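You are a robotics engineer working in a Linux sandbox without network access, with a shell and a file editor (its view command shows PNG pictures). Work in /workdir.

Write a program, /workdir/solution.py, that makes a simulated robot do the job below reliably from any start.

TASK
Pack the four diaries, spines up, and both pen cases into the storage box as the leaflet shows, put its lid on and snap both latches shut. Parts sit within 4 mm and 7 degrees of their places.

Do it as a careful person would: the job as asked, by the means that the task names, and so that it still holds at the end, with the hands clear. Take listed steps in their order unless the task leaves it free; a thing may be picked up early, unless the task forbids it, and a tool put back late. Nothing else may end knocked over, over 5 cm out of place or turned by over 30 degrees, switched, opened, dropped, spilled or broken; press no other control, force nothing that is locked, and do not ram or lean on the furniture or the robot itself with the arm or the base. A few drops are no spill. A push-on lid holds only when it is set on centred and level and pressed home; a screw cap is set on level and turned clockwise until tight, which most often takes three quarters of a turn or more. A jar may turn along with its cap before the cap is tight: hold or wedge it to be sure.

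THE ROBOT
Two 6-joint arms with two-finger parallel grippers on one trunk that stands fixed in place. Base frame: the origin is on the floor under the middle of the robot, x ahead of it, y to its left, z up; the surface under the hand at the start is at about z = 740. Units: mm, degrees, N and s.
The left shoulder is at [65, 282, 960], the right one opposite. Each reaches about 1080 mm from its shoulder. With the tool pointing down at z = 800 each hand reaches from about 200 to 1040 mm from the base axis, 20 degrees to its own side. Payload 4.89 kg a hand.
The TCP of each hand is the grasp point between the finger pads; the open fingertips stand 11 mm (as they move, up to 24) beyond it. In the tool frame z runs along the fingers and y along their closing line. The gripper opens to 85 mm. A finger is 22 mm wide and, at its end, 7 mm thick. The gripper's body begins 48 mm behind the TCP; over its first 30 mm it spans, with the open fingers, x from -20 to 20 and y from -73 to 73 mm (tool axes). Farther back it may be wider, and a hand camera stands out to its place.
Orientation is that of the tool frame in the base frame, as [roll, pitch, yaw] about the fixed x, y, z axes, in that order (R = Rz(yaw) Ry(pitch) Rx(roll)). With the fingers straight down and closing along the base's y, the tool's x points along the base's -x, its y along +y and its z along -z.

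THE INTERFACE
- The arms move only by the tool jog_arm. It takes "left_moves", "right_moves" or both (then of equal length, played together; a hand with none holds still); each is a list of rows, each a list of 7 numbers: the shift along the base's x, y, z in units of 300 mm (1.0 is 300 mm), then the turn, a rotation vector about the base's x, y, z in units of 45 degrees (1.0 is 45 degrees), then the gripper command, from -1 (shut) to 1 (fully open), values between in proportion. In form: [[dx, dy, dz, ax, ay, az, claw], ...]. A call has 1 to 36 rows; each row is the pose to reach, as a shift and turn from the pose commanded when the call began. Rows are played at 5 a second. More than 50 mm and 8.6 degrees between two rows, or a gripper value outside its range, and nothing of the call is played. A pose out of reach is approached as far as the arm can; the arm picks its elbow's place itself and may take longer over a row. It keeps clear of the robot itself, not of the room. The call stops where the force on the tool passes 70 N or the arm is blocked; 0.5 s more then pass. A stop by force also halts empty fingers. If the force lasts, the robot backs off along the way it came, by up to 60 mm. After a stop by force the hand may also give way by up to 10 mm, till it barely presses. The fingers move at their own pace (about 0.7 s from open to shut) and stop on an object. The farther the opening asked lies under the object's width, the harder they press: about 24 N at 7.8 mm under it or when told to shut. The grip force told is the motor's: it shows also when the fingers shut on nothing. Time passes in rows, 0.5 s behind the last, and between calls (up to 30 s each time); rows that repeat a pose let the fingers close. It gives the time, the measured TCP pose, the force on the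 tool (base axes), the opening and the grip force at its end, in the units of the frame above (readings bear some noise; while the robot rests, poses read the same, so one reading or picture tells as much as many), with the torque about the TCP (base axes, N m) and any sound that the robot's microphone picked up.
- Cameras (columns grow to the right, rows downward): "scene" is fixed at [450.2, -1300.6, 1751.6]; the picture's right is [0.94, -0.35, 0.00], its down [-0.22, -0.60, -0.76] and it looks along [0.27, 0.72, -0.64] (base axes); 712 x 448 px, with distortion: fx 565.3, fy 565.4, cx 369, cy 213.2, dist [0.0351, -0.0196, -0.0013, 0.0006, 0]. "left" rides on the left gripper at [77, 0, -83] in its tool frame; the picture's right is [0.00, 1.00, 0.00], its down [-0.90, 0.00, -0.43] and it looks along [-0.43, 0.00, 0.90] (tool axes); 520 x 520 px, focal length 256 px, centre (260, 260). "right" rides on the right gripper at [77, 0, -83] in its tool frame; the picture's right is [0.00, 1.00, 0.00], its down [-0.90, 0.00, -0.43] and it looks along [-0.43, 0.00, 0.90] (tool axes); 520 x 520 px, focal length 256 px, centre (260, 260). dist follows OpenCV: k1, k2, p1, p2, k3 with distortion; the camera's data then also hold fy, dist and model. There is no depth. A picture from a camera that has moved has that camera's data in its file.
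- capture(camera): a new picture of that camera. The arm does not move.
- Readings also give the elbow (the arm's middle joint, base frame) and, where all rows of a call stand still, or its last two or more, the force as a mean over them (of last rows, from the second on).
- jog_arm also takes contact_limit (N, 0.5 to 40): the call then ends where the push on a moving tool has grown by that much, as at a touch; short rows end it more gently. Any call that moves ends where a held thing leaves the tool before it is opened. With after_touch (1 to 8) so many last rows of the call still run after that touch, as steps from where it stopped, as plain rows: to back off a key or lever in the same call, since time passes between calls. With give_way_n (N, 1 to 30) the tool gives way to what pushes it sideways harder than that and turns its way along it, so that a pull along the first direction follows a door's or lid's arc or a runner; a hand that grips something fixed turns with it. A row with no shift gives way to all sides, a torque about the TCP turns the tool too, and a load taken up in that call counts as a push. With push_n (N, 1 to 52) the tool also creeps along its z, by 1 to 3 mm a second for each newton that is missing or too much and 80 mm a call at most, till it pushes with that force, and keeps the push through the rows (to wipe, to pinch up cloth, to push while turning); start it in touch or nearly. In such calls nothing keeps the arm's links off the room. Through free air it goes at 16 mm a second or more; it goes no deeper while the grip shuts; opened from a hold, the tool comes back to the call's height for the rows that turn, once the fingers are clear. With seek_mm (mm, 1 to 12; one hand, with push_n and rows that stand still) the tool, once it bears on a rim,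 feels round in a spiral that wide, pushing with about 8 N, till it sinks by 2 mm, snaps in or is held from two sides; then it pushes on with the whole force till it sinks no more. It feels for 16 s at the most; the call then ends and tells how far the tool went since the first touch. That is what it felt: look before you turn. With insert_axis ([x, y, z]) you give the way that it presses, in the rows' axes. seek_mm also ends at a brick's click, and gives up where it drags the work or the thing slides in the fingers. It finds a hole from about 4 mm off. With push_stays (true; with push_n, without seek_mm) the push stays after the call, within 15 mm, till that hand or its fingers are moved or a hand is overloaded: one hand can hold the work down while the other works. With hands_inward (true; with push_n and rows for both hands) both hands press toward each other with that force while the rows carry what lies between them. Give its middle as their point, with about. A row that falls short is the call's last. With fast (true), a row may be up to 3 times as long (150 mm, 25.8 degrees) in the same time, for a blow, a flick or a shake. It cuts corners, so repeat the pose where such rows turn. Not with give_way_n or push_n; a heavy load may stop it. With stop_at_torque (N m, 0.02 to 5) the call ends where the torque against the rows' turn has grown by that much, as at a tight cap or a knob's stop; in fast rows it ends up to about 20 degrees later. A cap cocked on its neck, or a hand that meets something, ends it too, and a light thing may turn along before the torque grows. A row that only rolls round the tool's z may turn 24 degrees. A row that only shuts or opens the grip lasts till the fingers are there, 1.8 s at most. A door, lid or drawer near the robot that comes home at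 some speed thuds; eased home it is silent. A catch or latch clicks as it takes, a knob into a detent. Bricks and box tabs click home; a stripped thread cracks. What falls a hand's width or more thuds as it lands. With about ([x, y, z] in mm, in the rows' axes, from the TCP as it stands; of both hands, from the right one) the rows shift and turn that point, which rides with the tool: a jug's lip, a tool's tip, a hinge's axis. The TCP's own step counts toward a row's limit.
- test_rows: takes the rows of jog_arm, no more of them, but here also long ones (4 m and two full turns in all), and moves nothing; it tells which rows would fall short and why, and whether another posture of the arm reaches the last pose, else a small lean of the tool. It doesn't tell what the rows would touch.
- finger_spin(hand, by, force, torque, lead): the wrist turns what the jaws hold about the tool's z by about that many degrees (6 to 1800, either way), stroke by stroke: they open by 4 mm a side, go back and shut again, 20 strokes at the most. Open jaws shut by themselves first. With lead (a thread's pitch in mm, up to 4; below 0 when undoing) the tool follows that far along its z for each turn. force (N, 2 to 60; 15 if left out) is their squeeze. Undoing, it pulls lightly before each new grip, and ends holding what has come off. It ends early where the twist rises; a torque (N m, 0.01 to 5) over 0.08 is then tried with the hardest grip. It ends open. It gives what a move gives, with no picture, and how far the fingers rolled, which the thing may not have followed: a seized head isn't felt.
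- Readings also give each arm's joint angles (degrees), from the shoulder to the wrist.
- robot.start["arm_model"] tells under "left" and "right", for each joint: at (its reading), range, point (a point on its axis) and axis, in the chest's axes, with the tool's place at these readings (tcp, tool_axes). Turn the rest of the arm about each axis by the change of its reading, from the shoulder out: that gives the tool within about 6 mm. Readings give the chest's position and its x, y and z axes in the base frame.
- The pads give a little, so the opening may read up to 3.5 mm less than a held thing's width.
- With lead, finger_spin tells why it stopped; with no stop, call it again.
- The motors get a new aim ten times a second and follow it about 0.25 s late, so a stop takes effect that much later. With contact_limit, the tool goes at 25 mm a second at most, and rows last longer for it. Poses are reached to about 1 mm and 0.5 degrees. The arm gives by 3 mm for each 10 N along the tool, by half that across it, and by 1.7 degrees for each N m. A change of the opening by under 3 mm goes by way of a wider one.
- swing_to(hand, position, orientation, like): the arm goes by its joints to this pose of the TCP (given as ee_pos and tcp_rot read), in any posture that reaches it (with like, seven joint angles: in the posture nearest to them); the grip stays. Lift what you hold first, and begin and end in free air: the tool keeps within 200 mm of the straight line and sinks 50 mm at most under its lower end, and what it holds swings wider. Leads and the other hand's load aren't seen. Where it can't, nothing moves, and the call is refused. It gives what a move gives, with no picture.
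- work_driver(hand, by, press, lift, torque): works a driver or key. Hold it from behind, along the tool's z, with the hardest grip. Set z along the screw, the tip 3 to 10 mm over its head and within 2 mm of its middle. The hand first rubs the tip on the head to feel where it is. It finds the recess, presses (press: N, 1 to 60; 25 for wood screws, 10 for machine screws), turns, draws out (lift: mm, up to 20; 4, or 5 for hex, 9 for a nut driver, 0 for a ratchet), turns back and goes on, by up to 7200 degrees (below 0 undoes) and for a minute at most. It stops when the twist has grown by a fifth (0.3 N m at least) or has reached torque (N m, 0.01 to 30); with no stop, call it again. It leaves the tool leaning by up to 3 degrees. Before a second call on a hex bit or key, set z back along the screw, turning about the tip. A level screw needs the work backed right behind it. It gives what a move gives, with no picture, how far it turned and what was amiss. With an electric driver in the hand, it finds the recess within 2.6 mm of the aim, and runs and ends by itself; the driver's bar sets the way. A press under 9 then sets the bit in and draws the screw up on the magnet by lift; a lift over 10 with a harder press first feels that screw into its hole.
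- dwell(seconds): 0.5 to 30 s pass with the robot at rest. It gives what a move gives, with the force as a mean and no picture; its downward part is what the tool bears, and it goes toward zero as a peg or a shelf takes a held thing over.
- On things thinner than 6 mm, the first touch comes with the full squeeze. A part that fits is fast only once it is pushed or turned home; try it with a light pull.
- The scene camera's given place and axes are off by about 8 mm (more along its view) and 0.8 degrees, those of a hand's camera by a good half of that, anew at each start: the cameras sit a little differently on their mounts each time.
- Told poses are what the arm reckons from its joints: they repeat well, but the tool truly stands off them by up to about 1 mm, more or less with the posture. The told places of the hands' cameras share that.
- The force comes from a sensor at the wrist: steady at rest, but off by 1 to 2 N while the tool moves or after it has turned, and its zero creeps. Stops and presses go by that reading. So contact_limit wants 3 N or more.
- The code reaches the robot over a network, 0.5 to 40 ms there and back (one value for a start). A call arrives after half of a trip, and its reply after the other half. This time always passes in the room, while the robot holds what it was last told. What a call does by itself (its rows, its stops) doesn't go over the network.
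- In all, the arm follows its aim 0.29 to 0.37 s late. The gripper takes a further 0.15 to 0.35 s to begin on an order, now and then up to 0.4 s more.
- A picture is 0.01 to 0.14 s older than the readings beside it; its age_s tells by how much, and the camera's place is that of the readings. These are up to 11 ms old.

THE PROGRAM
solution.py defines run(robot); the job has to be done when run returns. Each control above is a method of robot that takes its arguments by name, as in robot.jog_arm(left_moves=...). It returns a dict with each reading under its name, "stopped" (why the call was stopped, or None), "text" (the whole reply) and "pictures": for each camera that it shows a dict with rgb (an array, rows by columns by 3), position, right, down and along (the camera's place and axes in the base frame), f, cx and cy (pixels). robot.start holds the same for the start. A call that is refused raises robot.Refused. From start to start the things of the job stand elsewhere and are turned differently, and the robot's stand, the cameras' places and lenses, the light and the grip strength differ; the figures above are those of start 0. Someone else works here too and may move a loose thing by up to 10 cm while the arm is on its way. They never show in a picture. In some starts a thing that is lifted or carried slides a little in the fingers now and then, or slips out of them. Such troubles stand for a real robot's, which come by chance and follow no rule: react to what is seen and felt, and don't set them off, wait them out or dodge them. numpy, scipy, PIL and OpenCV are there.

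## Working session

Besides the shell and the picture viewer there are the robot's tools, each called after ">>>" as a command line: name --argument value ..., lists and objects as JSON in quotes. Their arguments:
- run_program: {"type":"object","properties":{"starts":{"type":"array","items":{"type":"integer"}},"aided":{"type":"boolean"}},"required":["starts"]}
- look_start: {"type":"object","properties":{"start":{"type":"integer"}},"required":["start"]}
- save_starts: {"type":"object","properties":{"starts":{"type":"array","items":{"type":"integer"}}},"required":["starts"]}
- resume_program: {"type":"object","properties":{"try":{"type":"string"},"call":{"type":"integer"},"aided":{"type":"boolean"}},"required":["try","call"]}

Start 0 reads:
t: 0.0
left_ee_pos: [545.9, 303.7, 1067.5]
left_tcp_rot: [-180.0, 0.0, 180.0]
left_ft_force: [0.0, 0.0, 0.0]
left_ft_torque: [0.0, 0.0, 0.0]
left_width: 85.2
left_grip_force: 0.0
left_joint angles: [-2.1, -0.4, 0.0, 101.5, 101.1, 90.0, -2.1]
left_elbow: [56.9, 413.1, 1385.1]
right_ee_pos: [597.6, -191.4, 1042.1]
right_tcp_rot: [-180.0, 0.0, 180.0]
right_ft_force: [0.0, 0.0, 0.0]
right_ft_torque: [0.0, 0.0, 0.0]
right_width: 85.2
right_grip_force: 0.1
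right_joint angles: [9.8, 11.9, 0.0, 91.7, 103.6, 90.0, 9.8]
right_elbow: [145.1, -397.8, 1376.1]
chest position: [-0.0, -0.2, 960.0]
chest axes: [[1.0, 0.0, 0.0], [0.0, 1.0, 0.0], [0.0, 0.0, 1.0]]
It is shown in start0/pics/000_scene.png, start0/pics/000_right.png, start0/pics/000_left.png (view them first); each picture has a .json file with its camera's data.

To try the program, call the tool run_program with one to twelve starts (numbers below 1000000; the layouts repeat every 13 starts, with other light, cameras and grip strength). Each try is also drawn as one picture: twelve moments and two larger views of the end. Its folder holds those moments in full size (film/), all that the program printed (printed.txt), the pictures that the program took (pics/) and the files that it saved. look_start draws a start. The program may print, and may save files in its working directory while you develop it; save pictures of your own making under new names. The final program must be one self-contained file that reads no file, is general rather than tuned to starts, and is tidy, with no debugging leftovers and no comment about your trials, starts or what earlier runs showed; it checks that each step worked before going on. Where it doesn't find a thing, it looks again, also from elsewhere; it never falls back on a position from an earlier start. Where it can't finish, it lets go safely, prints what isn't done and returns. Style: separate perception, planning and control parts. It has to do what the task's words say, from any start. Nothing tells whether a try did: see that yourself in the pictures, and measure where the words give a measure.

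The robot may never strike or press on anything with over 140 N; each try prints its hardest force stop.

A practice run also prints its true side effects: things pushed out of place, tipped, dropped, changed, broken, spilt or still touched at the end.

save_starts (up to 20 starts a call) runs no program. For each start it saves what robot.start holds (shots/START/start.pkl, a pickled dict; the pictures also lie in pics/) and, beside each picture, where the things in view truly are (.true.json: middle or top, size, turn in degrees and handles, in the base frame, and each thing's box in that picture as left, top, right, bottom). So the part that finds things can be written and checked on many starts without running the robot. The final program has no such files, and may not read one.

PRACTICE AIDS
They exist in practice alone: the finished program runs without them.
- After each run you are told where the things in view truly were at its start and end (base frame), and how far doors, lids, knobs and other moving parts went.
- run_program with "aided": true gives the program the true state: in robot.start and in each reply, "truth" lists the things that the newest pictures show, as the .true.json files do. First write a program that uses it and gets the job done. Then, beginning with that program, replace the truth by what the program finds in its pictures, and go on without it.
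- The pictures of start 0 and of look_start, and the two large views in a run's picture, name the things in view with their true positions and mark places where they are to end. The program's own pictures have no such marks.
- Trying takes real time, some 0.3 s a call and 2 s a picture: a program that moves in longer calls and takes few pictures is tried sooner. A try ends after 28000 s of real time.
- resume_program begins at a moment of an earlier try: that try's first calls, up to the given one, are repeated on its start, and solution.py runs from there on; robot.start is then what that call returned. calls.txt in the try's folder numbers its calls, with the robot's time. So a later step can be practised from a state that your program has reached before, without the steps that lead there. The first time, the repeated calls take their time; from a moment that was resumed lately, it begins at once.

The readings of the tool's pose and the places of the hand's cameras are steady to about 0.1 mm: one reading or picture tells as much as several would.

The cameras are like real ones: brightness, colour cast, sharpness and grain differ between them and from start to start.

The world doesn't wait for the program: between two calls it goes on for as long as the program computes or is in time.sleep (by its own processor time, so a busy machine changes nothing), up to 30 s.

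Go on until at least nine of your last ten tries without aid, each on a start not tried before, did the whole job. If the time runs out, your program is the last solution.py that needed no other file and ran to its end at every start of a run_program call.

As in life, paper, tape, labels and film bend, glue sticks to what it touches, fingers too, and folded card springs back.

```bash
cd /workdir; ls -laR . | head -50; for f in start0/pics/*.json; do echo $f; cat $f; echo; done; nproc; free -g; python3 -c "import cv2, scipy, numpy; print(cv2.__version__, scipy.__version__, numpy.__version__)"
```

```text
.:
total 16
drwxr-xr-x  4 agent agent 4096 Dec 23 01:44 .
drwxr-xr-x 22 root  root  4096 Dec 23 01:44 ..
drwxr-xr-x  2 agent agent 4096 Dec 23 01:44 pics
drwxr-xr-x  3 agent agent 4096 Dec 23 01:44 start0

./pics:
total 8
drwxr-xr-x 2 agent agent 4096 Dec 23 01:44 .
drwxr-xr-x 4 agent agent 4096 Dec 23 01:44 ..

./start0:
total 12
drwxr-xr-x 3 agent agent 4096 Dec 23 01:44 .
drwxr-xr-x 4 agent agent 4096 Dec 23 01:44 ..
drwxr-xr-x 2 agent agent 4096 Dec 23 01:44 pics

./start0/pics:
total 1064
drwxr-xr-x 2 agent agent   4096 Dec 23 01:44 .
drwxr-xr-x 3 agent agent   4096 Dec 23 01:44 ..
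-rw-r--r-- 1 agent agent    191 Jan  1  1970 000_left.json
-rw-r--r-- 1 agent agent 368316 Jan  1  1970 000_left.png
-rw-r--r-- 1 agent agent    192 Jan  1  1970 000_right.json
-rw-r--r-- 1 agent agent 325565 Jan  1  1970 000_right.png
-rw-r--r-- 1 agent agent    276 Jan  1  1970 000_scene.json
-rw-r--r-- 1 agent agent 372287 Jan  1  1970 000_scene.png
start0/pics/000_left.json
{"position": [468.6, 303.7, 1150.9], "right": [0.0017, 1.0, 0.002], "down": [0.9023, -0.0024, 0.4309], "along": [0.4309, 0.0011, -0.9023], "f": 256.4, "cx": 260.0, "cy": 260.0, "age_s": 0.05}
start0/pics/000_right.json
{"position": [521.5, -192.4, 1125.4], "right": [0.0016, 1.0, 0.0023], "down": [0.9024, -0.0025, 0.431], "along": [0.431, 0.0013, -0.9024], "f": 256.4, "cx": 260.0, "cy": 260.0, "age_s": 0.041}
start0/pics/000_scene.json
{"position": [450.2, -1300.6, 1751.6], "right": [0.9379, -0.347, 0.0], "down": [-0.2237, -0.6047, -0.7644], "along": [0.2652, 0.7169, -0.6448], "f": 565.3, "cx": 369.0, "cy": 213.2, "fy": 565.4, "dist": [0.0351, -0.0196, -0.0013, 0.0006, 0], "model": "radial", "age_s": 0.049}
2
               total        used        free      shared  buff/cache   available
Mem:               3           0           3           0           0           3
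Swap:              0           0           0
4.12.0 1.16.1 2.3.5
```

View /workdir/start0/pics/000_scene.png

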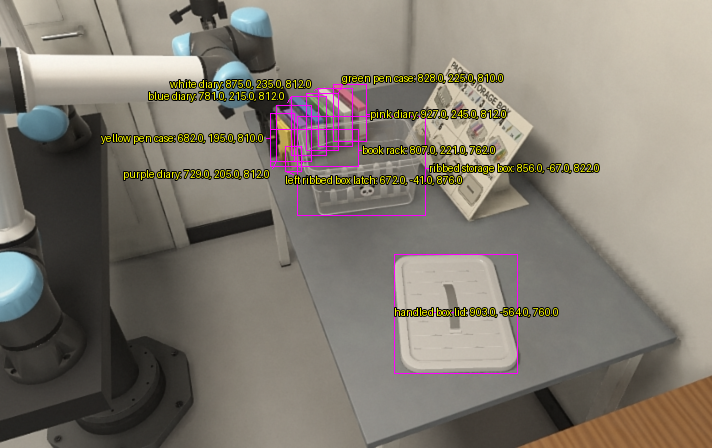

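View /workdir/start0/pics/000_right.png

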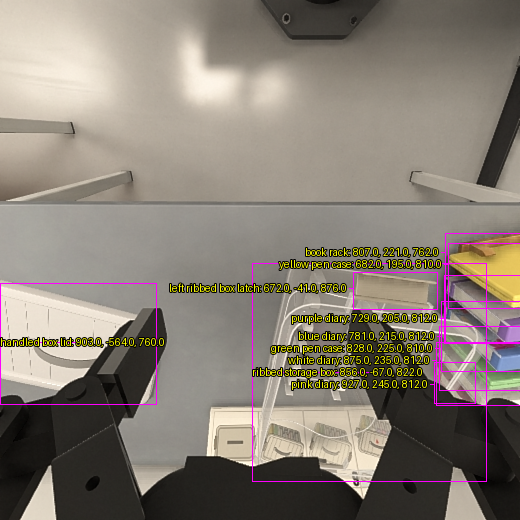

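View /workdir/start0/pics/000_left.png

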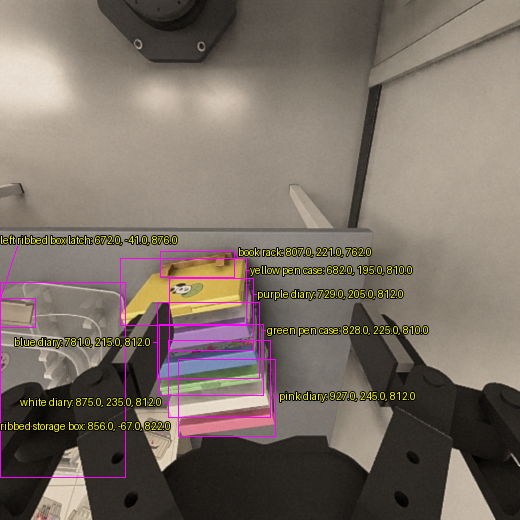

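>>> save_starts --starts '[0,1,2,3,4,5,6,7,8,9,10,11,12]'

```text
shots/0: start.pkl, pics/000_scene.true.json, pics/000_right.true.json, pics/000_left.true.json
shots/1: start.pkl, pics/000_scene.true.json, pics/000_right.true.json, pics/000_left.true.json
shots/2: start.pkl, pics/000_scene.true.json, pics/000_right.true.json, pics/000_left.true.json
shots/3: start.pkl, pics/000_scene.true.json, pics/000_right.true.json, pics/000_left.true.json
shots/4: start.pkl, pics/000_scene.true.json, pics/000_right.true.json, pics/000_left.true.json
shots/5: start.pkl, pics/000_scene.true.json, pics/000_right.true.json, pics/000_left.true.json
shots/6: start.pkl, pics/000_scene.true.json, pics/000_right.true.json, pics/000_left.true.json
shots/7: start.pkl, pics/000_scene.true.json, pics/000_right.true.json, pics/000_left.true.json
shots/8: start.pkl, pics/000_scene.true.json, pics/000_right.true.json, pics/000_left.true.json
shots/9: start.pkl, pics/000_scene.true.json, pics/000_right.true.json, pics/000_left.true.json
shots/10: start.pkl, pics/000_scene.true.json, pics/000_right.true.json, pics/000_left.true.json
shots/11: start.pkl, pics/000_scene.true.json, pics/000_right.true.json, pics/000_left.true.json
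shots/12: start.pkl, pics/000_scene.true.json, pics/000_right.true.json, pics/000_left.true.json
```

```bash
cd /workdir; ls -la shots/0 shots/0/pics; cat shots/0/pics/000_scene.true.json; echo; python3 -c "
import pickle
d=pickle.load(open('shots/0/start.pkl','rb'))
for k,v in d.items():
    if k!='pictures': print(k,':',v)
    else:
        for c,p in v.items(): print(c,{a:(b if a!='rgb' else b.shape) for a,b in p.items()})
"
```

```text
shots/0:
total 2536
drwxr-xr-x  3 agent agent    4096 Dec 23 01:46 .
drwxr-xr-x 15 agent agent    4096 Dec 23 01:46 ..
drwxr-xr-x  2 agent agent    4096 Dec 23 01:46 pics
-rw-r--r--  1 agent agent 2584014 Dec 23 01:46 start.pkl

shots/0/pics:
total 1080
drwxr-xr-x 2 agent agent   4096 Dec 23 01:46 .
drwxr-xr-x 3 agent agent   4096 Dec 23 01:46 ..
-rw-r--r-- 1 agent agent    191 Jan  1  1970 000_left.json
-rw-r--r-- 1 agent agent 372851 Jan  1  1970 000_left.png
-rw-r--r-- 1 agent agent   1853 Jan  1  1970 000_left.true.json
-rw-r--r-- 1 agent agent    192 Jan  1  1970 000_right.json
-rw-r--r-- 1 agent agent 323514 Jan  1  1970 000_right.png
-rw-r--r-- 1 agent agent   1885 Jan  1  1970 000_right.true.json
-rw-r--r-- 1 agent agent    276 Jan  1  1970 000_scene.json
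-rw-r--r-- 1 agent agent 371843 Jan  1  1970 000_scene.png
-rw-r--r-- 1 agent agent   1883 Jan  1  1970 000_scene.true.json
{"time_s": 0.0, "things": [{"name": "ribbed storage box", "centre": [856.0, -67.0, 822.0], "size": [345.0, 236.0, 165.0], "yaw": -8.0, "tilt": 0, "foot_top_z": [740.0, 905.0], "box": [297, 116, 425, 215]}, {"name": "blue diary", "centre": [781.0, 215.0, 812.0], "size": [28.0, 170.0, 124.0], "yaw": -168.0, "tilt": 0, "foot_top_z": [750.0, 874.0], "box": [291, 96, 326, 155]}, {"name": "pink diary", "centre": [927.0, 245.0, 812.0], "size": [28.0, 170.0, 124.0], "yaw": -168.0, "tilt": 0, "foot_top_z": [750.0, 874.0], "box": [333, 84, 366, 141]}, {"name": "purple diary", "centre": [729.0, 205.0, 812.0], "size": [28.0, 170.0, 124.0], "yaw": -168.0, "tilt": 0, "foot_top_z": [750.0, 874.0], "box": [276, 105, 311, 161]}, {"name": "white diary", "centre": [875.0, 235.0, 812.0], "size": [28.0, 170.0, 124.0], "yaw": -168.0, "tilt": 0, "foot_top_z": [750.0, 874.0], "box": [318, 88, 352, 146]}, {"name": "green pen case", "centre": [828.0, 225.0, 810.0], "size": [18.0, 170.0, 120.0], "yaw": -168.0, "tilt": 0, "foot_top_z": [750.0, 870.0], "box": [306, 93, 338, 150]}, {"name": "yellow pen case", "centre": [682.0, 195.0, 810.0], "size": [18.0, 170.0, 120.0], "yaw": -168.0, "tilt": 0, "foot_top_z": [750.0, 870.0], "box": [270, 113, 294, 161]}, {"name": "handled box lid", "centre": [903.0, -564.0, 760.0], "size": [332.0, 246.0, 40.0], "yaw": -108.0, "tilt": 0, "foot_top_z": [740.0, 779.0], "handles": [[903.0, -564.0, 778.0]], "box": [394, 254, 517, 373]}, {"name": "left ribbed box latch", "centre": [672.0, -41.0, 876.0], "handles": [[668.0, -40.0, 867.0]], "moves": "turns", "axis": [-0.14, -0.99, 0.0], "pivot": [688.0, -43.0, 884.0], "now": 120.0, "shut_open": [0.0, 120.0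], "box": [285, 146, 301, 171]}, {"name": "book rack", "centre": [807.0, 221.0, 762.0], "size": [297.0, 130.0, 44.0], "yaw": 12.0, "tilt": 0, "foot_top_z": [740.0, 784.0], "box": [270, 129, 358, 166]}]}
stopped : None
text : t: 0.0
left_ee_pos: [545.9, 303.7, 1067.5]
left_tcp_rot: [-180.0, 0.0, 180.0]
left_ft_force: [0.0, 0.0, 0.0]
left_ft_torque: [0.0, 0.0, 0.0]
left_width: 85.2
left_grip_force: 0.0
left_joint angles: [-2.1, -0.4, 0.0, 101.5, 101.1, 90.0, -2.1]
left_elbow: [56.9, 413.1, 1385.1]
right_ee_pos: [597.6, -191.4, 1042.1]
right_tcp_rot: [-180.0, 0.0, 180.0]
right_ft_force: [0.0, 0.0, 0.0]
right_ft_torque: [0.0, 0.0, 0.0]
right_width: 85.2
right_grip_force: 0.1
right_joint angles: [9.8, 11.9, 0.0, 91.7, 103.6, 90.0, 9.8]
right_elbow: [145.1, -397.8, 1376.1]
chest position: [-0.0, -0.2, 960.0]
chest axes: [[1.0, 0.0, 0.0], [0.0, 1.0, 0.0], [0.0, 0.0, 1.0]]
t : 0.0
left_ee_pos : [545.9, 303.7, 1067.5]
left_tcp_rot : [-180.0, 0.0, 180.0]
left_ft_force : [0.0, 0.0, 0.0]
left_ft_torque : [0.0, 0.0, 0.0]
left_width : 85.2
left_grip_force : 0.0
left_joint angles : [-2.1, -0.4, 0.0, 101.5, 101.1, 90.0, -2.1]
left_elbow : [56.9, 413.1, 1385.1]
right_ee_pos : [597.6, -191.4, 1042.1]
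right_tcp_rot : [-180.0, 0.0, 180.0]
right_ft_force : [0.0, 0.0, 0.0]
right_ft_torque : [0.0, 0.0, 0.0]
right_width : 85.2
right_grip_force : 0.1
right_joint angles : [9.8, 11.9, 0.0, 91.7, 103.6, 90.0, 9.8]
right_elbow : [145.1, -397.8, 1376.1]
chest position : [-0.0, -0.2, 960.0]
chest axes : [[1.0, 0.0, 0.0], [0.0, 1.0, 0.0], [0.0, 0.0, 1.0]]
scene {'position': array([  450.2, -1300.6,  1751.6]), 'right': array([ 0.9379, -0.347 ,  0.    ]), 'down': array([-0.2237, -0.6047, -0.7644]), 'along': array([ 0.2652,  0.7169, -0.6448]), 'f': 565.3, 'cx': 369.0, 'cy': 213.2, 'fy': 565.4, 'dist': array([ 0.0351, -0.0196, -0.0013,  0.0006,  0.    ]), 'model': 'radial', 'age_s': 0.049, 'rgb': (448, 712, 3)}
right {'position': array([ 521.5, -192.4, 1125.4]), 'right': array([0.0016, 1.    , 0.0023]), 'down': array([ 0.9024, -0.0025,  0.431 ]), 'along': array([ 0.431 ,  0.0013, -0.9024]), 'f': 256.4, 'cx': 260.0, 'cy': 260.0, 'age_s': 0.041, 'rgb': (520, 520, 3)}
left {'position': array([ 468.6,  303.7, 1150.9]), 'right': array([0.0017, 1.    , 0.002 ]), 'down': array([ 0.9023, -0.0024,  0.4309]), 'along': array([ 0.4309,  0.0011, -0.9023]), 'f': 256.4, 'cx': 260.0, 'cy': 260.0, 'age_s': 0.05, 'rgb': (520, 520, 3)}
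arm_model : {'left': {'at': [-2.08, -0.44, 0.0, 101.52, 101.07, 90.01, -2.07], 'range': [[-170.0, 170.0], [-95.0, 112.0], [0.0, 0.0], [2.0, 164.0], [-66.0, 273.0], [-170.0, 170.0], [-175.0, 175.0]], 'point': [[60.0, 420.0, 0.0], [65.0, 282.1, 0.0], [65.0, 282.1, 0.0], [57.0, 412.9, 425.0], [441.4, 426.9, 349.7], [446.0, 300.0, 349.7], [546.0, 303.6, 249.7]], 'axis': [[0.0, 0.0, -1.0], [-0.0364, 0.9993, 0.0], [0.0, 0.0, 0.0], [-0.0364, 0.9993, 0.0], [0.0364, -0.9993, 0.0], [0.9993, 0.0364, -0.0001], [0.0001, -0.0002, 1.0]], 'slides': [False, False, False, False, False, False, False], 'tcp': [545.9, 303.6, 107.6], 'tool_axes': [[-1.0, -0.0003, 0.0001], [-0.0003, 1.0, 0.0002], [-0.0001, 0.0002, -1.0]]}, 'right': {'at': [9.78, 11.88, 0.0, 91.67, 103.57, 89.99, 9.77], 'range': [[-170.0, 170.0], [-95.0, 112.0], [0.0, 0.0], [2.0, 164.0], [-66.0, 273.0], [-170.0, 170.0], [-175.0, 175.0]], 'point': [[60.0, -420.0, 0.0], [36.6, -284.0, 0.0], [36.6, -284.0, 0.0], [145.0, -398.2, 415.9], [520.6, -333.5, 324.1], [499.0, -208.3, 324.1], [597.6, -191.3, 224.1]], 'axis': [[0.0, 0.0, 1.0], [-0.1699, 0.9855, 0.0], [0.0, 0.0, 0.0], [-0.1699, 0.9855, 0.0], [0.1699, -0.9855, 0.0], [-0.9855, -0.1699, -0.0003], [0.0003, 0.0003, -1.0]], 'slides': [False, False, False, False, False, False, False], 'tcp': [597.6, -191.3, 82.1], 'tool_axes': [[-1.0, -0.0002, -0.0003], [-0.0002, 1.0, 0.0003], [0.0003, 0.0003, -1.0]]}}
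```

```bash
cd /workdir; cat > /tmp/a.py <<'E'
import json,pickle
from PIL import Image
for s in range(13):
    th={}
    for c in ['scene','left','right']:
        for t in json.load(open(f'shots/{s}/pics/000_{c}.true.json'))['things']:
            th[t['name']]=t
    d=pickle.load(open(f'shots/{s}/start.pkl','rb'))
    print('==',s,d['left_ee_pos'],d['right_ee_pos'],d['chest position'],d['pictures']['scene']['position'],d['pictures']['scene']['f'],d['pictures']['scene']['rgb'].shape,d['pictures']['left']['f'],d['pictures']['left']['rgb'].shape)
    for n,t in th.items():
        print('  ',n,{k:v for k,v in t.items() if k not in('name','box','tilt')})
ims=[Image.open(f'shots/{s}/pics/000_scene.png') for s in range(13)]
for k in range(0,13,4):
    W=Image.new('RGB',(1424,896))
    for i,im in enumerate(ims[k:k+4]): W.paste(im,((i%2)*712,(i//2)*448))
    W.save(f'/tmp/m{k//4}.png')
E
python3 /tmp/a.py
```

```text
== 0 [545.9, 303.7, 1067.5] [597.6, -191.4, 1042.1] [-0.0, -0.2, 960.0] [  450.2 -1300.6  1751.6] 565.3 (448, 712, 3) 256.4 (520, 520, 3)
   ribbed storage box {'centre': [856.0, -67.0, 822.0], 'size': [345.0, 236.0, 165.0], 'yaw': -8.0, 'foot_top_z': [740.0, 905.0]}
   blue diary {'centre': [781.0, 215.0, 812.0], 'size': [28.0, 170.0, 124.0], 'yaw': -168.0, 'foot_top_z': [750.0, 874.0]}
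   pink diary {'centre': [927.0, 245.0, 812.0], 'size': [28.0, 170.0, 124.0], 'yaw': -168.0, 'foot_top_z': [750.0, 874.0]}
   purple diary {'centre': [729.0, 205.0, 812.0], 'size': [28.0, 170.0, 124.0], 'yaw': -168.0, 'foot_top_z': [750.0, 874.0]}
   white diary {'centre': [875.0, 235.0, 812.0], 'size': [28.0, 170.0, 124.0], 'yaw': -168.0, 'foot_top_z': [750.0, 874.0]}
   green pen case {'centre': [828.0, 225.0, 810.0], 'size': [18.0, 170.0, 120.0], 'yaw': -168.0, 'foot_top_z': [750.0, 870.0]}
   yellow pen case {'centre': [682.0, 195.0, 810.0], 'size': [18.0, 170.0, 120.0], 'yaw': -168.0, 'foot_top_z': [750.0, 870.0]}
   handled box lid {'centre': [903.0, -564.0, 760.0], 'size': [332.0, 246.0, 40.0], 'yaw': -108.0, 'foot_top_z': [740.0, 779.0], 'handles': [[903.0, -564.0, 778.0]]}
   left ribbed box latch {'centre': [672.0, -41.0, 876.0], 'handles': [[668.0, -40.0, 867.0]], 'moves': 'turns', 'axis': [-0.14, -0.99, 0.0], 'pivot': [688.0, -43.0, 884.0], 'now': 120.0, 'shut_open': [0.0, 120.0]}
   book rack {'centre': [807.0, 221.0, 762.0], 'size': [297.0, 130.0, 44.0], 'yaw': 12.0, 'foot_top_z': [740.0, 784.0]}
== 1 [587.8, 326.3, 1125.3] [633.4, -259.5, 1097.5] [-0.1, 0.0, 960.1] [ 349.   225.7 1804.8] 565.6 (448, 712, 3) 256.4 (520, 520, 3)
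   ribbed storage box {'centre': [835.0, -160.0, 822.0], 'size': [345.0, 236.0, 165.0], 'yaw': 85.0, 'foot_top_z': [740.0, 905.0]}
   blue diary {'centre': [827.0, 165.0, 812.0], 'size': [28.0, 170.0, 124.0], 'yaw': -179.0, 'foot_top_z': [750.0, 874.0]}
   pink diary {'centre': [976.0, 169.0, 812.0], 'size': [28.0, 170.0, 124.0], 'yaw': -179.0, 'foot_top_z': [750.0, 874.0]}
   purple diary {'centre': [774.0, 164.0, 812.0], 'size': [28.0, 170.0, 124.0], 'yaw': -179.0, 'foot_top_z': [750.0, 874.0]}
   white diary {'centre': [923.0, 168.0, 812.0], 'size': [28.0, 170.0, 124.0], 'yaw': -179.0, 'foot_top_z': [750.0, 874.0]}
   green pen case {'centre': [875.0, 166.0, 810.0], 'size': [18.0, 170.0, 120.0], 'yaw': -179.0, 'foot_top_z': [750.0, 870.0]}
   yellow pen case {'centre': [726.0, 162.0, 810.0], 'size': [18.0, 170.0, 120.0], 'yaw': -179.0, 'foot_top_z': [750.0, 870.0]}
   handled box lid {'centre': [832.0, -590.0, 760.0], 'size': [332.0, 246.0, 40.0], 'yaw': -68.0, 'foot_top_z': [740.0, 779.0], 'handles': [[832.0, -590.0, 778.0]]}
   left ribbed box latch {'centre': [817.0, -344.0, 876.0], 'handles': [[817.0, -348.0, 867.0]], 'moves': 'turns', 'axis': [1.0, -0.09, 0.0], 'pivot': [819.0, -328.0, 884.0], 'now': 120.0, 'shut_open': [0.0, 120.0]}
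   right ribbed box latch {'centre': [852.0, 25.0, 876.0], 'handles': [[853.0, 29.0, 867.0]], 'moves': 'turns', 'axis': [-1.0, 0.09, 0.0], 'pivot': [851.0, 9.0, 884.0], 'now': 120.0, 'shut_open': [0.0, 120.0]}
== 2 [614.4, 303.2, 1101.7] [661.7, -293.8, 1047.9] [-0.1, -0.0, 960.0] [ 546.3  370.2 1742.8] 624.3 (448, 712, 3) 256.4 (520, 520, 3)
   ribbed storage box {'centre': [773.0, -190.0, 822.0], 'size': [345.0, 236.0, 165.0], 'yaw': -90.0, 'foot_top_z': [740.0, 905.0]}
   blue diary {'centre': [773.0, 102.0, 812.0], 'size': [28.0, 170.0, 124.0], 'yaw': 173.0, 'foot_top_z': [750.0, 874.0]}
   pink diary {'centre': [921.0, 84.0, 812.0], 'size': [28.0, 170.0, 124.0], 'yaw': 173.0, 'foot_top_z': [750.0, 874.0]}
   purple diary {'centre': [721.0, 108.0, 812.0], 'size': [28.0, 170.0, 124.0], 'yaw': 173.0, 'foot_top_z': [750.0, 874.0]}
   white diary {'centre': [869.0, 91.0, 812.0], 'size': [28.0, 170.0, 124.0], 'yaw': 173.0, 'foot_top_z': [750.0, 874.0]}
   green pen case {'centre': [821.0, 96.0, 810.0], 'size': [18.0, 170.0, 120.0], 'yaw': 173.0, 'foot_top_z': [750.0, 870.0]}
   yellow pen case {'centre': [673.0, 114.0, 810.0], 'size': [18.0, 170.0, 120.0], 'yaw': 173.0, 'foot_top_z': [750.0, 870.0]}
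   handled box lid {'centre': [909.0, -576.0, 760.0], 'size': [332.0, 246.0, 40.0], 'yaw': -155.0, 'foot_top_z': [740.0, 779.0], 'handles': [[909.0, -576.0, 778.0]]}
   right ribbed box latch {'centre': [775.0, -375.0, 876.0], 'handles': [[775.0, -380.0, 867.0]], 'moves': 'turns', 'axis': [1.0, 0.01, 0.0], 'pivot': [774.0, -360.0, 884.0], 'now': 120.0, 'shut_open': [0.0, 120.0]}
   left ribbed box latch {'centre': [772.0, -5.0, 876.0], 'handles': [[772.0, -1.0, 867.0]], 'moves': 'turns', 'axis': [-1.0, -0.01, 0.0], 'pivot': [772.0, -21.0, 884.0], 'now': 120.0, 'shut_open': [0.0, 120.0]}
   book rack {'centre': [800.0, 99.0, 762.0], 'size': [297.0, 130.0, 44.0], 'yaw': -7.0, 'foot_top_z': [740.0, 784.0]}
== 3 [589.2, 211.8, 1081.4] [556.5, -376.0, 1049.6] [0.1, -0.0, 959.9] [ 241.5 -278.6 2234.6] 624.3 (448, 712, 3) 256.4 (520, 520, 3)
   ribbed storage box {'centre': [811.0, -331.0, 822.0], 'size': [345.0, 236.0, 165.0], 'yaw': 88.0, 'foot_top_z': [740.0, 905.0]}
   blue diary {'centre': [783.0, 1.0, 812.0], 'size': [28.0, 170.0, 124.0], 'yaw': -174.0, 'foot_top_z': [750.0, 874.0]}
   pink diary {'centre': [931.0, 16.0, 812.0], 'size': [28.0, 170.0, 124.0], 'yaw': -174.0, 'foot_top_z': [750.0, 874.0]}
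   purple diary {'centre': [730.0, -4.0, 812.0], 'size': [28.0, 170.0, 124.0], 'yaw': -174.0, 'foot_top_z': [750.0, 874.0]}
   white diary {'centre': [878.0, 11.0, 812.0], 'size': [28.0, 170.0, 124.0], 'yaw': -174.0, 'foot_top_z': [750.0, 874.0]}
   green pen case {'centre': [831.0, 6.0, 810.0], 'size': [18.0, 170.0, 120.0], 'yaw': -174.0, 'foot_top_z': [750.0, 870.0]}
   yellow pen case {'centre': [682.0, -9.0, 810.0], 'size': [18.0, 170.0, 120.0], 'yaw': -174.0, 'foot_top_z': [750.0, 870.0]}
   handled box lid {'centre': [797.0, -698.0, 760.0], 'size': [332.0, 246.0, 40.0], 'yaw': 93.0, 'foot_top_z': [740.0, 779.0], 'handles': [[797.0, -698.0, 778.0]]}
   left ribbed box latch {'centre': [805.0, -516.0, 876.0], 'handles': [[805.0, -521.0, 867.0]], 'moves': 'turns', 'axis': [1.0, -0.03, 0.0], 'pivot': [806.0, -501.0, 884.0], 'now': 120.0, 'shut_open': [0.0, 120.0]}
   right ribbed box latch {'centre': [817.0, -146.0, 876.0], 'handles': [[818.0, -142.0, 867.0]], 'moves': 'turns', 'axis': [-1.0, 0.03, 0.0], 'pivot': [817.0, -162.0, 884.0], 'now': 120.0, 'shut_open': [0.0, 120.0]}
   book rack {'centre': [809.0, 4.0, 762.0], 'size': [297.0, 130.0, 44.0], 'yaw': 6.0, 'foot_top_z': [740.0, 784.0]}
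== 4 [607.0, 170.7, 1096.9] [563.2, -327.5, 1078.6] [-0.0, 0.1, 960.1] [ 569.5  397.1 1618.7] 544.0 (448, 712, 3) 256.4 (520, 520, 3)
   ribbed storage box {'centre': [791.0, -246.0, 822.0], 'size': [345.0, 236.0, 165.0], 'yaw': -95.0, 'foot_top_z': [740.0, 905.0]}
   blue diary {'centre': [802.0, 78.0, 812.0], 'size': [28.0, 170.0, 124.0], 'yaw': -174.0, 'foot_top_z': [750.0, 874.0]}
   pink diary {'centre': [950.0, 93.0, 812.0], 'size': [28.0, 170.0, 124.0], 'yaw': -174.0, 'foot_top_z': [750.0, 874.0]}
   purple diary {'centre': [749.0, 73.0, 812.0], 'size': [28.0, 170.0, 124.0], 'yaw': -174.0, 'foot_top_z': [750.0, 874.0]}
   white diary {'centre': [897.0, 88.0, 812.0], 'size': [28.0, 170.0, 124.0], 'yaw': -174.0, 'foot_top_z': [750.0, 874.0]}
   green pen case {'centre': [850.0, 83.0, 810.0], 'size': [18.0, 170.0, 120.0], 'yaw': -174.0, 'foot_top_z': [750.0, 870.0]}
   yellow pen case {'centre': [701.0, 68.0, 810.0], 'size': [18.0, 170.0, 120.0], 'yaw': -174.0, 'foot_top_z': [750.0, 870.0]}
   handled box lid {'centre': [845.0, -709.0, 760.0], 'size': [332.0, 246.0, 40.0], 'yaw': -46.0, 'foot_top_z': [740.0, 779.0], 'handles': [[845.0, -709.0, 778.0]]}
   right ribbed box latch {'centre': [773.0, -430.0, 876.0], 'handles': [[773.0, -435.0, 867.0]], 'moves': 'turns', 'axis': [1.0, -0.1, 0.0], 'pivot': [775.0, -415.0, 884.0], 'now': 120.0, 'shut_open': [0.0, 120.0]}
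   left ribbed box latch {'centre': [809.0, -62.0, 876.0], 'handles': [[809.0, -57.0, 867.0]], 'moves': 'turns', 'axis': [-1.0, 0.1, 0.0], 'pivot': [807.0, -77.0, 884.0], 'now': 120.0, 'shut_open': [0.0, 120.0]}
   book rack {'centre': [828.0, 81.0, 762.0], 'size': [297.0, 130.0, 44.0], 'yaw': 6.0, 'foot_top_z': [740.0, 784.0]}
== 5 [604.2, 292.8, 1072.3] [669.6, -293.3, 1076.8] [0.1, 0.0, 959.9] [ 401.9  237.8 1788.2] 530.7 (448, 712, 3) 256.4 (520, 520, 3)
   ribbed storage box {'centre': [803.0, -203.0, 822.0], 'size': [345.0, 236.0, 165.0], 'yaw': -103.0, 'foot_top_z': [740.0, 905.0]}
   blue diary {'centre': [761.0, 142.0, 812.0], 'size': [28.0, 170.0, 124.0], 'yaw': 177.0, 'foot_top_z': [750.0, 874.0]}
   pink diary {'centre': [909.0, 134.0, 812.0], 'size': [28.0, 170.0, 124.0], 'yaw': 177.0, 'foot_top_z': [750.0, 874.0]}
   purple diary {'centre': [708.0, 145.0, 812.0], 'size': [28.0, 170.0, 124.0], 'yaw': 177.0, 'foot_top_z': [750.0, 874.0]}
   white diary {'centre': [856.0, 137.0, 812.0], 'size': [28.0, 170.0, 124.0], 'yaw': 177.0, 'foot_top_z': [750.0, 874.0]}
   green pen case {'centre': [808.0, 139.0, 810.0], 'size': [18.0, 170.0, 120.0], 'yaw': 177.0, 'foot_top_z': [750.0, 870.0]}
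   yellow pen case {'centre': [660.0, 147.0, 810.0], 'size': [18.0, 170.0, 120.0], 'yaw': 177.0, 'foot_top_z': [750.0, 870.0]}
   handled box lid {'centre': [901.0, -664.0, 760.0], 'size': [332.0, 246.0, 40.0], 'yaw': 158.0, 'foot_top_z': [740.0, 779.0], 'handles': [[901.0, -664.0, 778.0]]}
   right ribbed box latch {'centre': [762.0, -384.0, 876.0], 'handles': [[761.0, -388.0, 867.0]], 'moves': 'turns', 'axis': [0.98, -0.22, 0.0], 'pivot': [766.0, -369.0, 884.0], 'now': 120.0, 'shut_open': [0.0, 120.0]}
   left ribbed box latch {'centre': [843.0, -22.0, 876.0], 'handles': [[844.0, -18.0, 867.0]], 'moves': 'turns', 'axis': [-0.98, 0.22, 0.0], 'pivot': [840.0, -38.0, 884.0], 'now': 120.0, 'shut_open': [0.0, 120.0]}
   book rack {'centre': [787.0, 140.0, 762.0], 'size': [297.0, 130.0, 44.0], 'yaw': -3.0, 'foot_top_z': [740.0, 784.0]}
== 6 [519.7, 210.1, 1101.6] [529.8, -182.1, 1102.2] [0.1, -0.1, 960.0] [  652.4 -1003.6  1524.5] 396.8 (448, 712, 3) 256.4 (520, 520, 3)
   ribbed storage box {'centre': [826.0, -146.0, 822.0], 'size': [345.0, 236.0, 165.0], 'yaw': 100.0, 'foot_top_z': [740.0, 905.0]}
   blue diary {'centre': [822.0, 200.0, 812.0], 'size': [28.0, 170.0, 124.0], 'yaw': 171.0, 'foot_top_z': [750.0, 874.0]}
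   pink diary {'centre': [970.0, 177.0, 812.0], 'size': [28.0, 170.0, 124.0], 'yaw': 171.0, 'foot_top_z': [750.0, 874.0]}
   purple diary {'centre': [770.0, 208.0, 812.0], 'size': [28.0, 170.0, 124.0], 'yaw': 171.0, 'foot_top_z': [750.0, 874.0]}
   white diary {'centre': [917.0, 185.0, 812.0], 'size': [28.0, 170.0, 124.0], 'yaw': 171.0, 'foot_top_z': [750.0, 874.0]}
   green pen case {'centre': [870.0, 192.0, 810.0], 'size': [18.0, 170.0, 120.0], 'yaw': 171.0, 'foot_top_z': [750.0, 870.0]}
   yellow pen case {'centre': [723.0, 215.0, 810.0], 'size': [18.0, 170.0, 120.0], 'yaw': 171.0, 'foot_top_z': [750.0, 870.0]}
   handled box lid {'centre': [829.0, -572.0, 760.0], 'size': [332.0, 246.0, 40.0], 'yaw': -176.0, 'foot_top_z': [740.0, 779.0], 'handles': [[829.0, -572.0, 778.0]]}
   right ribbed box latch {'centre': [795.0, 37.0, 876.0], 'handles': [[794.0, 41.0, 867.0]], 'moves': 'turns', 'axis': [-0.99, -0.17, 0.0], 'pivot': [798.0, 21.0, 884.0], 'now': 120.0, 'shut_open': [0.0, 120.0]}
   left ribbed box latch {'centre': [858.0, -329.0, 876.0], 'handles': [[858.0, -333.0, 867.0]], 'moves': 'turns', 'axis': [0.99, 0.17, 0.0], 'pivot': [855.0, -313.0, 884.0], 'now': 120.0, 'shut_open': [0.0, 120.0]}
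== 7 [667.7, 274.7, 1071.0] [530.9, -179.4, 1126.4] [0.2, -0.2, 960.0] [ 494.7 -997.9 1449.7] 431.5 (448, 712, 3) 256.4 (520, 520, 3)
   ribbed storage box {'centre': [887.0, -154.0, 822.0], 'size': [345.0, 236.0, 165.0], 'yaw': 102.0, 'foot_top_z': [740.0, 905.0]}
   blue diary {'centre': [782.0, 178.0, 812.0], 'size': [28.0, 170.0, 124.0], 'yaw': -162.0, 'foot_top_z': [750.0, 874.0]}
   pink diary {'centre': [924.0, 223.0, 812.0], 'size': [28.0, 170.0, 124.0], 'yaw': -162.0, 'foot_top_z': [750.0, 874.0]}
   purple diary {'centre': [731.0, 162.0, 812.0], 'size': [28.0, 170.0, 124.0], 'yaw': -162.0, 'foot_top_z': [750.0, 874.0]}
   white diary {'centre': [873.0, 207.0, 812.0], 'size': [28.0, 170.0, 124.0], 'yaw': -162.0, 'foot_top_z': [750.0, 874.0]}
   green pen case {'centre': [827.0, 193.0, 810.0], 'size': [18.0, 170.0, 120.0], 'yaw': -162.0, 'foot_top_z': [750.0, 870.0]}
   yellow pen case {'centre': [685.0, 147.0, 810.0], 'size': [18.0, 170.0, 120.0], 'yaw': -162.0, 'foot_top_z': [750.0, 870.0]}
   handled box lid {'centre': [917.0, -558.0, 760.0], 'size': [332.0, 246.0, 40.0], 'yaw': 177.0, 'foot_top_z': [740.0, 779.0], 'handles': [[917.0, -558.0, 778.0]]}
   book rack {'centre': [807.0, 186.0, 762.0], 'size': [297.0, 130.0, 44.0], 'yaw': 18.0, 'foot_top_z': [740.0, 784.0]}
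   right ribbed box latch {'centre': [848.0, 27.0, 876.0], 'handles': [[847.0, 31.0, 867.0]], 'moves': 'turns', 'axis': [-0.98, -0.21, 0.0], 'pivot': [852.0, 12.0, 884.0], 'now': 120.0, 'shut_open': [0.0, 120.0]}
== 8 [562.6, 319.8, 1129.1] [599.2, -204.3, 1096.6] [0.0, 0.1, 959.9] [  307.2 -1232.3  1640.3] 624.3 (448, 712, 3) 256.4 (520, 520, 3)
   ribbed storage box {'centre': [834.0, -187.0, 822.0], 'size': [345.0, 236.0, 165.0], 'yaw': 168.0, 'foot_top_z': [740.0, 905.0]}
   blue diary {'centre': [782.0, 246.0, 812.0], 'size': [28.0, 170.0, 124.0], 'yaw': 157.0, 'foot_top_z': [750.0, 874.0]}
   pink diary {'centre': [920.0, 189.0, 812.0], 'size': [28.0, 170.0, 124.0], 'yaw': 157.0, 'foot_top_z': [750.0, 874.0]}
   purple diary {'centre': [733.0, 267.0, 812.0], 'size': [28.0, 170.0, 124.0], 'yaw': 157.0, 'foot_top_z': [750.0, 874.0]}
   white diary {'centre': [871.0, 209.0, 812.0], 'size': [28.0, 170.0, 124.0], 'yaw': 157.0, 'foot_top_z': [750.0, 874.0]}
   green pen case {'centre': [827.0, 228.0, 810.0], 'size': [18.0, 170.0, 120.0], 'yaw': 157.0, 'foot_top_z': [750.0, 870.0]}
   yellow pen case {'centre': [689.0, 285.0, 810.0], 'size': [18.0, 170.0, 120.0], 'yaw': 157.0, 'foot_top_z': [750.0, 870.0]}
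   handled box lid {'centre': [936.0, -560.0, 760.0], 'size': [332.0, 246.0, 40.0], 'yaw': -3.0, 'foot_top_z': [740.0, 779.0], 'handles': [[936.0, -560.0, 778.0]]}
   right ribbed box latch {'centre': [653.0, -148.0, 876.0], 'handles': [[648.0, -147.0, 867.0]], 'moves': 'turns', 'axis': [-0.21, -0.98, 0.0], 'pivot': [668.0, -152.0, 884.0], 'now': 120.0, 'shut_open': [0.0, 120.0]}
== 9 [612.7, 263.7, 1098.9] [498.7, -255.8, 1079.3] [-0.0, 0.1, 960.1] [  476.9 -1061.4  1572.5] 383.1 (448, 712, 3) 256.4 (520, 520, 3)
   ribbed storage box {'centre': [838.0, -192.0, 822.0], 'size': [345.0, 236.0, 165.0], 'yaw': -68.0, 'foot_top_z': [740.0, 905.0]}
   blue diary {'centre': [785.0, 89.0, 812.0], 'size': [28.0, 170.0, 124.0], 'yaw': -164.0, 'foot_top_z': [750.0, 874.0]}
   pink diary {'centre': [928.0, 129.0, 812.0], 'size': [28.0, 170.0, 124.0], 'yaw': -164.0, 'foot_top_z': [750.0, 874.0]}
   purple diary {'centre': [734.0, 75.0, 812.0], 'size': [28.0, 170.0, 124.0], 'yaw': -164.0, 'foot_top_z': [750.0, 874.0]}
   white diary {'centre': [877.0, 115.0, 812.0], 'size': [28.0, 170.0, 124.0], 'yaw': -164.0, 'foot_top_z': [750.0, 874.0]}
   green pen case {'centre': [831.0, 102.0, 810.0], 'size': [18.0, 170.0, 120.0], 'yaw': -164.0, 'foot_top_z': [750.0, 870.0]}
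   yellow pen case {'centre': [688.0, 62.0, 810.0], 'size': [18.0, 170.0, 120.0], 'yaw': -164.0, 'foot_top_z': [750.0, 870.0]}
   handled box lid {'centre': [833.0, -629.0, 760.0], 'size': [332.0, 246.0, 40.0], 'yaw': -120.0, 'foot_top_z': [740.0, 779.0], 'handles': [[833.0, -629.0, 778.0]]}
   left ribbed box latch {'centre': [768.0, -21.0, 877.0], 'handles': [[766.0, -16.0, 867.0]], 'moves': 'turns', 'axis': [-0.92, -0.38, 0.0], 'pivot': [774.0, -35.0, 884.0], 'now': 118.5, 'shut_open': [0.0, 120.0]}
   book rack {'centre': [810.0, 96.0, 762.0], 'size': [297.0, 130.0, 44.0], 'yaw': 16.0, 'foot_top_z': [740.0, 784.0]}
== 10 [565.6, 250.6, 1091.7] [480.6, -288.2, 1121.0] [0.1, 0.0, 960.0] [  516.7 -1099.3  1439.4] 444.7 (448, 712, 3) 256.4 (520, 520, 3)
   ribbed storage box {'centre': [796.0, -246.0, 822.0], 'size': [345.0, 236.0, 165.0], 'yaw': 93.0, 'foot_top_z': [740.0, 905.0]}
   blue diary {'centre': [788.0, 94.0, 812.0], 'size': [28.0, 170.0, 124.0], 'yaw': 161.0, 'foot_top_z': [750.0, 874.0]}
   pink diary {'centre': [929.0, 44.0, 812.0], 'size': [28.0, 170.0, 124.0], 'yaw': 161.0, 'foot_top_z': [750.0, 874.0]}
   purple diary {'centre': [738.0, 111.0, 812.0], 'size': [28.0, 170.0, 124.0], 'yaw': 161.0, 'foot_top_z': [750.0, 874.0]}
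   white diary {'centre': [879.0, 62.0, 812.0], 'size': [28.0, 170.0, 124.0], 'yaw': 161.0, 'foot_top_z': [750.0, 874.0]}
   green pen case {'centre': [834.0, 78.0, 810.0], 'size': [18.0, 170.0, 120.0], 'yaw': 161.0, 'foot_top_z': [750.0, 870.0]}
   yellow pen case {'centre': [693.0, 127.0, 810.0], 'size': [18.0, 170.0, 120.0], 'yaw': 161.0, 'foot_top_z': [750.0, 870.0]}
   handled box lid {'centre': [866.0, -625.0, 760.0], 'size': [332.0, 246.0, 40.0], 'yaw': 6.0, 'foot_top_z': [740.0, 779.0], 'handles': [[866.0, -625.0, 778.0]]}
   left ribbed box latch {'centre': [807.0, -431.0, 876.0], 'handles': [[808.0, -435.0, 867.0]], 'moves': 'turns', 'axis': [1.0, 0.06, 0.0], 'pivot': [807.0, -415.0, 884.0], 'now': 120.0, 'shut_open': [0.0, 120.0]}
   right ribbed box latch {'centre': [785.0, -61.0, 876.0], 'handles': [[785.0, -56.0, 867.0]], 'moves': 'turns', 'axis': [-1.0, -0.06, 0.0], 'pivot': [786.0, -76.0, 884.0], 'now': 120.0, 'shut_open': [0.0, 120.0]}
== 11 [608.2, 313.0, 1050.6] [533.1, -172.8, 1098.8] [0.0, -0.1, 959.9] [  512.9 -1001.2  1492.6] 438.9 (448, 712, 3) 256.4 (520, 520, 3)
   ribbed storage box {'centre': [836.0, -167.0, 822.0], 'size': [345.0, 236.0, 165.0], 'yaw': -81.0, 'foot_top_z': [740.0, 905.0]}
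   blue diary {'centre': [770.0, 191.0, 812.0], 'size': [28.0, 170.0, 124.0], 'yaw': 166.0, 'foot_top_z': [750.0, 874.0]}
   pink diary {'centre': [914.0, 154.0, 812.0], 'size': [28.0, 170.0, 124.0], 'yaw': 166.0, 'foot_top_z': [750.0, 874.0]}
   purple diary {'centre': [719.0, 204.0, 812.0], 'size': [28.0, 170.0, 124.0], 'yaw': 166.0, 'foot_top_z': [750.0, 874.0]}
   white diary {'centre': [863.0, 167.0, 812.0], 'size': [28.0, 170.0, 124.0], 'yaw': 166.0, 'foot_top_z': [750.0, 874.0]}
   green pen case {'centre': [817.0, 179.0, 810.0], 'size': [18.0, 170.0, 120.0], 'yaw': 166.0, 'foot_top_z': [750.0, 870.0]}
   yellow pen case {'centre': [672.0, 216.0, 810.0], 'size': [18.0, 170.0, 120.0], 'yaw': 166.0, 'foot_top_z': [750.0, 870.0]}
   handled box lid {'centre': [951.0, -592.0, 760.0], 'size': [332.0, 246.0, 40.0], 'yaw': -178.0, 'foot_top_z': [740.0, 779.0], 'handles': [[951.0, -592.0, 778.0]]}
   book rack {'centre': [796.0, 184.0, 762.0], 'size': [297.0, 130.0, 44.0], 'yaw': -14.0, 'foot_top_z': [740.0, 784.0]}
   left ribbed box latch {'centre': [807.0, 16.0, 876.0], 'handles': [[806.0, 21.0, 867.0]], 'moves': 'turns', 'axis': [-0.99, -0.16, 0.0], 'pivot': [809.0, 1.0, 884.0], 'now': 120.0, 'shut_open': [0.0, 120.0]}
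   right ribbed box latch {'centre': [865.0, -349.0, 876.0], 'handles': [[866.0, -354.0, 867.0]], 'moves': 'turns', 'axis': [0.99, 0.16, 0.0], 'pivot': [863.0, -334.0, 884.0], 'now': 120.0, 'shut_open': [0.0, 120.0]}
== 12 [533.4, 172.7, 1099.1] [528.3, -187.3, 1080.8] [0.1, 0.1, 960.0] [ 721.6  485.2 1573.1] 521.6 (448, 712, 3) 256.4 (520, 520, 3)
   ribbed storage box {'centre': [852.0, -243.0, 822.0], 'size': [345.0, 236.0, 165.0], 'yaw': -168.0, 'foot_top_z': [740.0, 905.0]}
   blue diary {'centre': [757.0, 112.0, 812.0], 'size': [28.0, 170.0, 124.0], 'yaw': -176.0, 'foot_top_z': [750.0, 874.0]}
   pink diary {'centre': [906.0, 123.0, 812.0], 'size': [28.0, 170.0, 124.0], 'yaw': -176.0, 'foot_top_z': [750.0, 874.0]}
   purple diary {'centre': [704.0, 108.0, 812.0], 'size': [28.0, 170.0, 124.0], 'yaw': -176.0, 'foot_top_z': [750.0, 874.0]}
   white diary {'centre': [853.0, 119.0, 812.0], 'size': [28.0, 170.0, 124.0], 'yaw': -176.0, 'foot_top_z': [750.0, 874.0]}
   green pen case {'centre': [805.0, 115.0, 810.0], 'size': [18.0, 170.0, 120.0], 'yaw': -176.0, 'foot_top_z': [750.0, 870.0]}
   yellow pen case {'centre': [656.0, 104.0, 810.0], 'size': [18.0, 170.0, 120.0], 'yaw': -176.0, 'foot_top_z': [750.0, 870.0]}
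   handled box lid {'centre': [802.0, -606.0, 760.0], 'size': [332.0, 246.0, 40.0], 'yaw': 177.0, 'foot_top_z': [740.0, 779.0], 'handles': [[802.0, -606.0, 778.0]]}
   right ribbed box latch {'centre': [671.0, -280.0, 876.0], 'handles': [[666.0, -281.0, 867.0]], 'moves': 'turns', 'axis': [0.2, -0.98, 0.0], 'pivot': [686.0, -277.0, 884.0], 'now': 120.0, 'shut_open': [0.0, 120.0]}
   book rack {'centre': [783.0, 114.0, 762.0], 'size': [297.0, 130.0, 44.0], 'yaw': 4.0, 'foot_top_z': [740.0, 784.0]}
```

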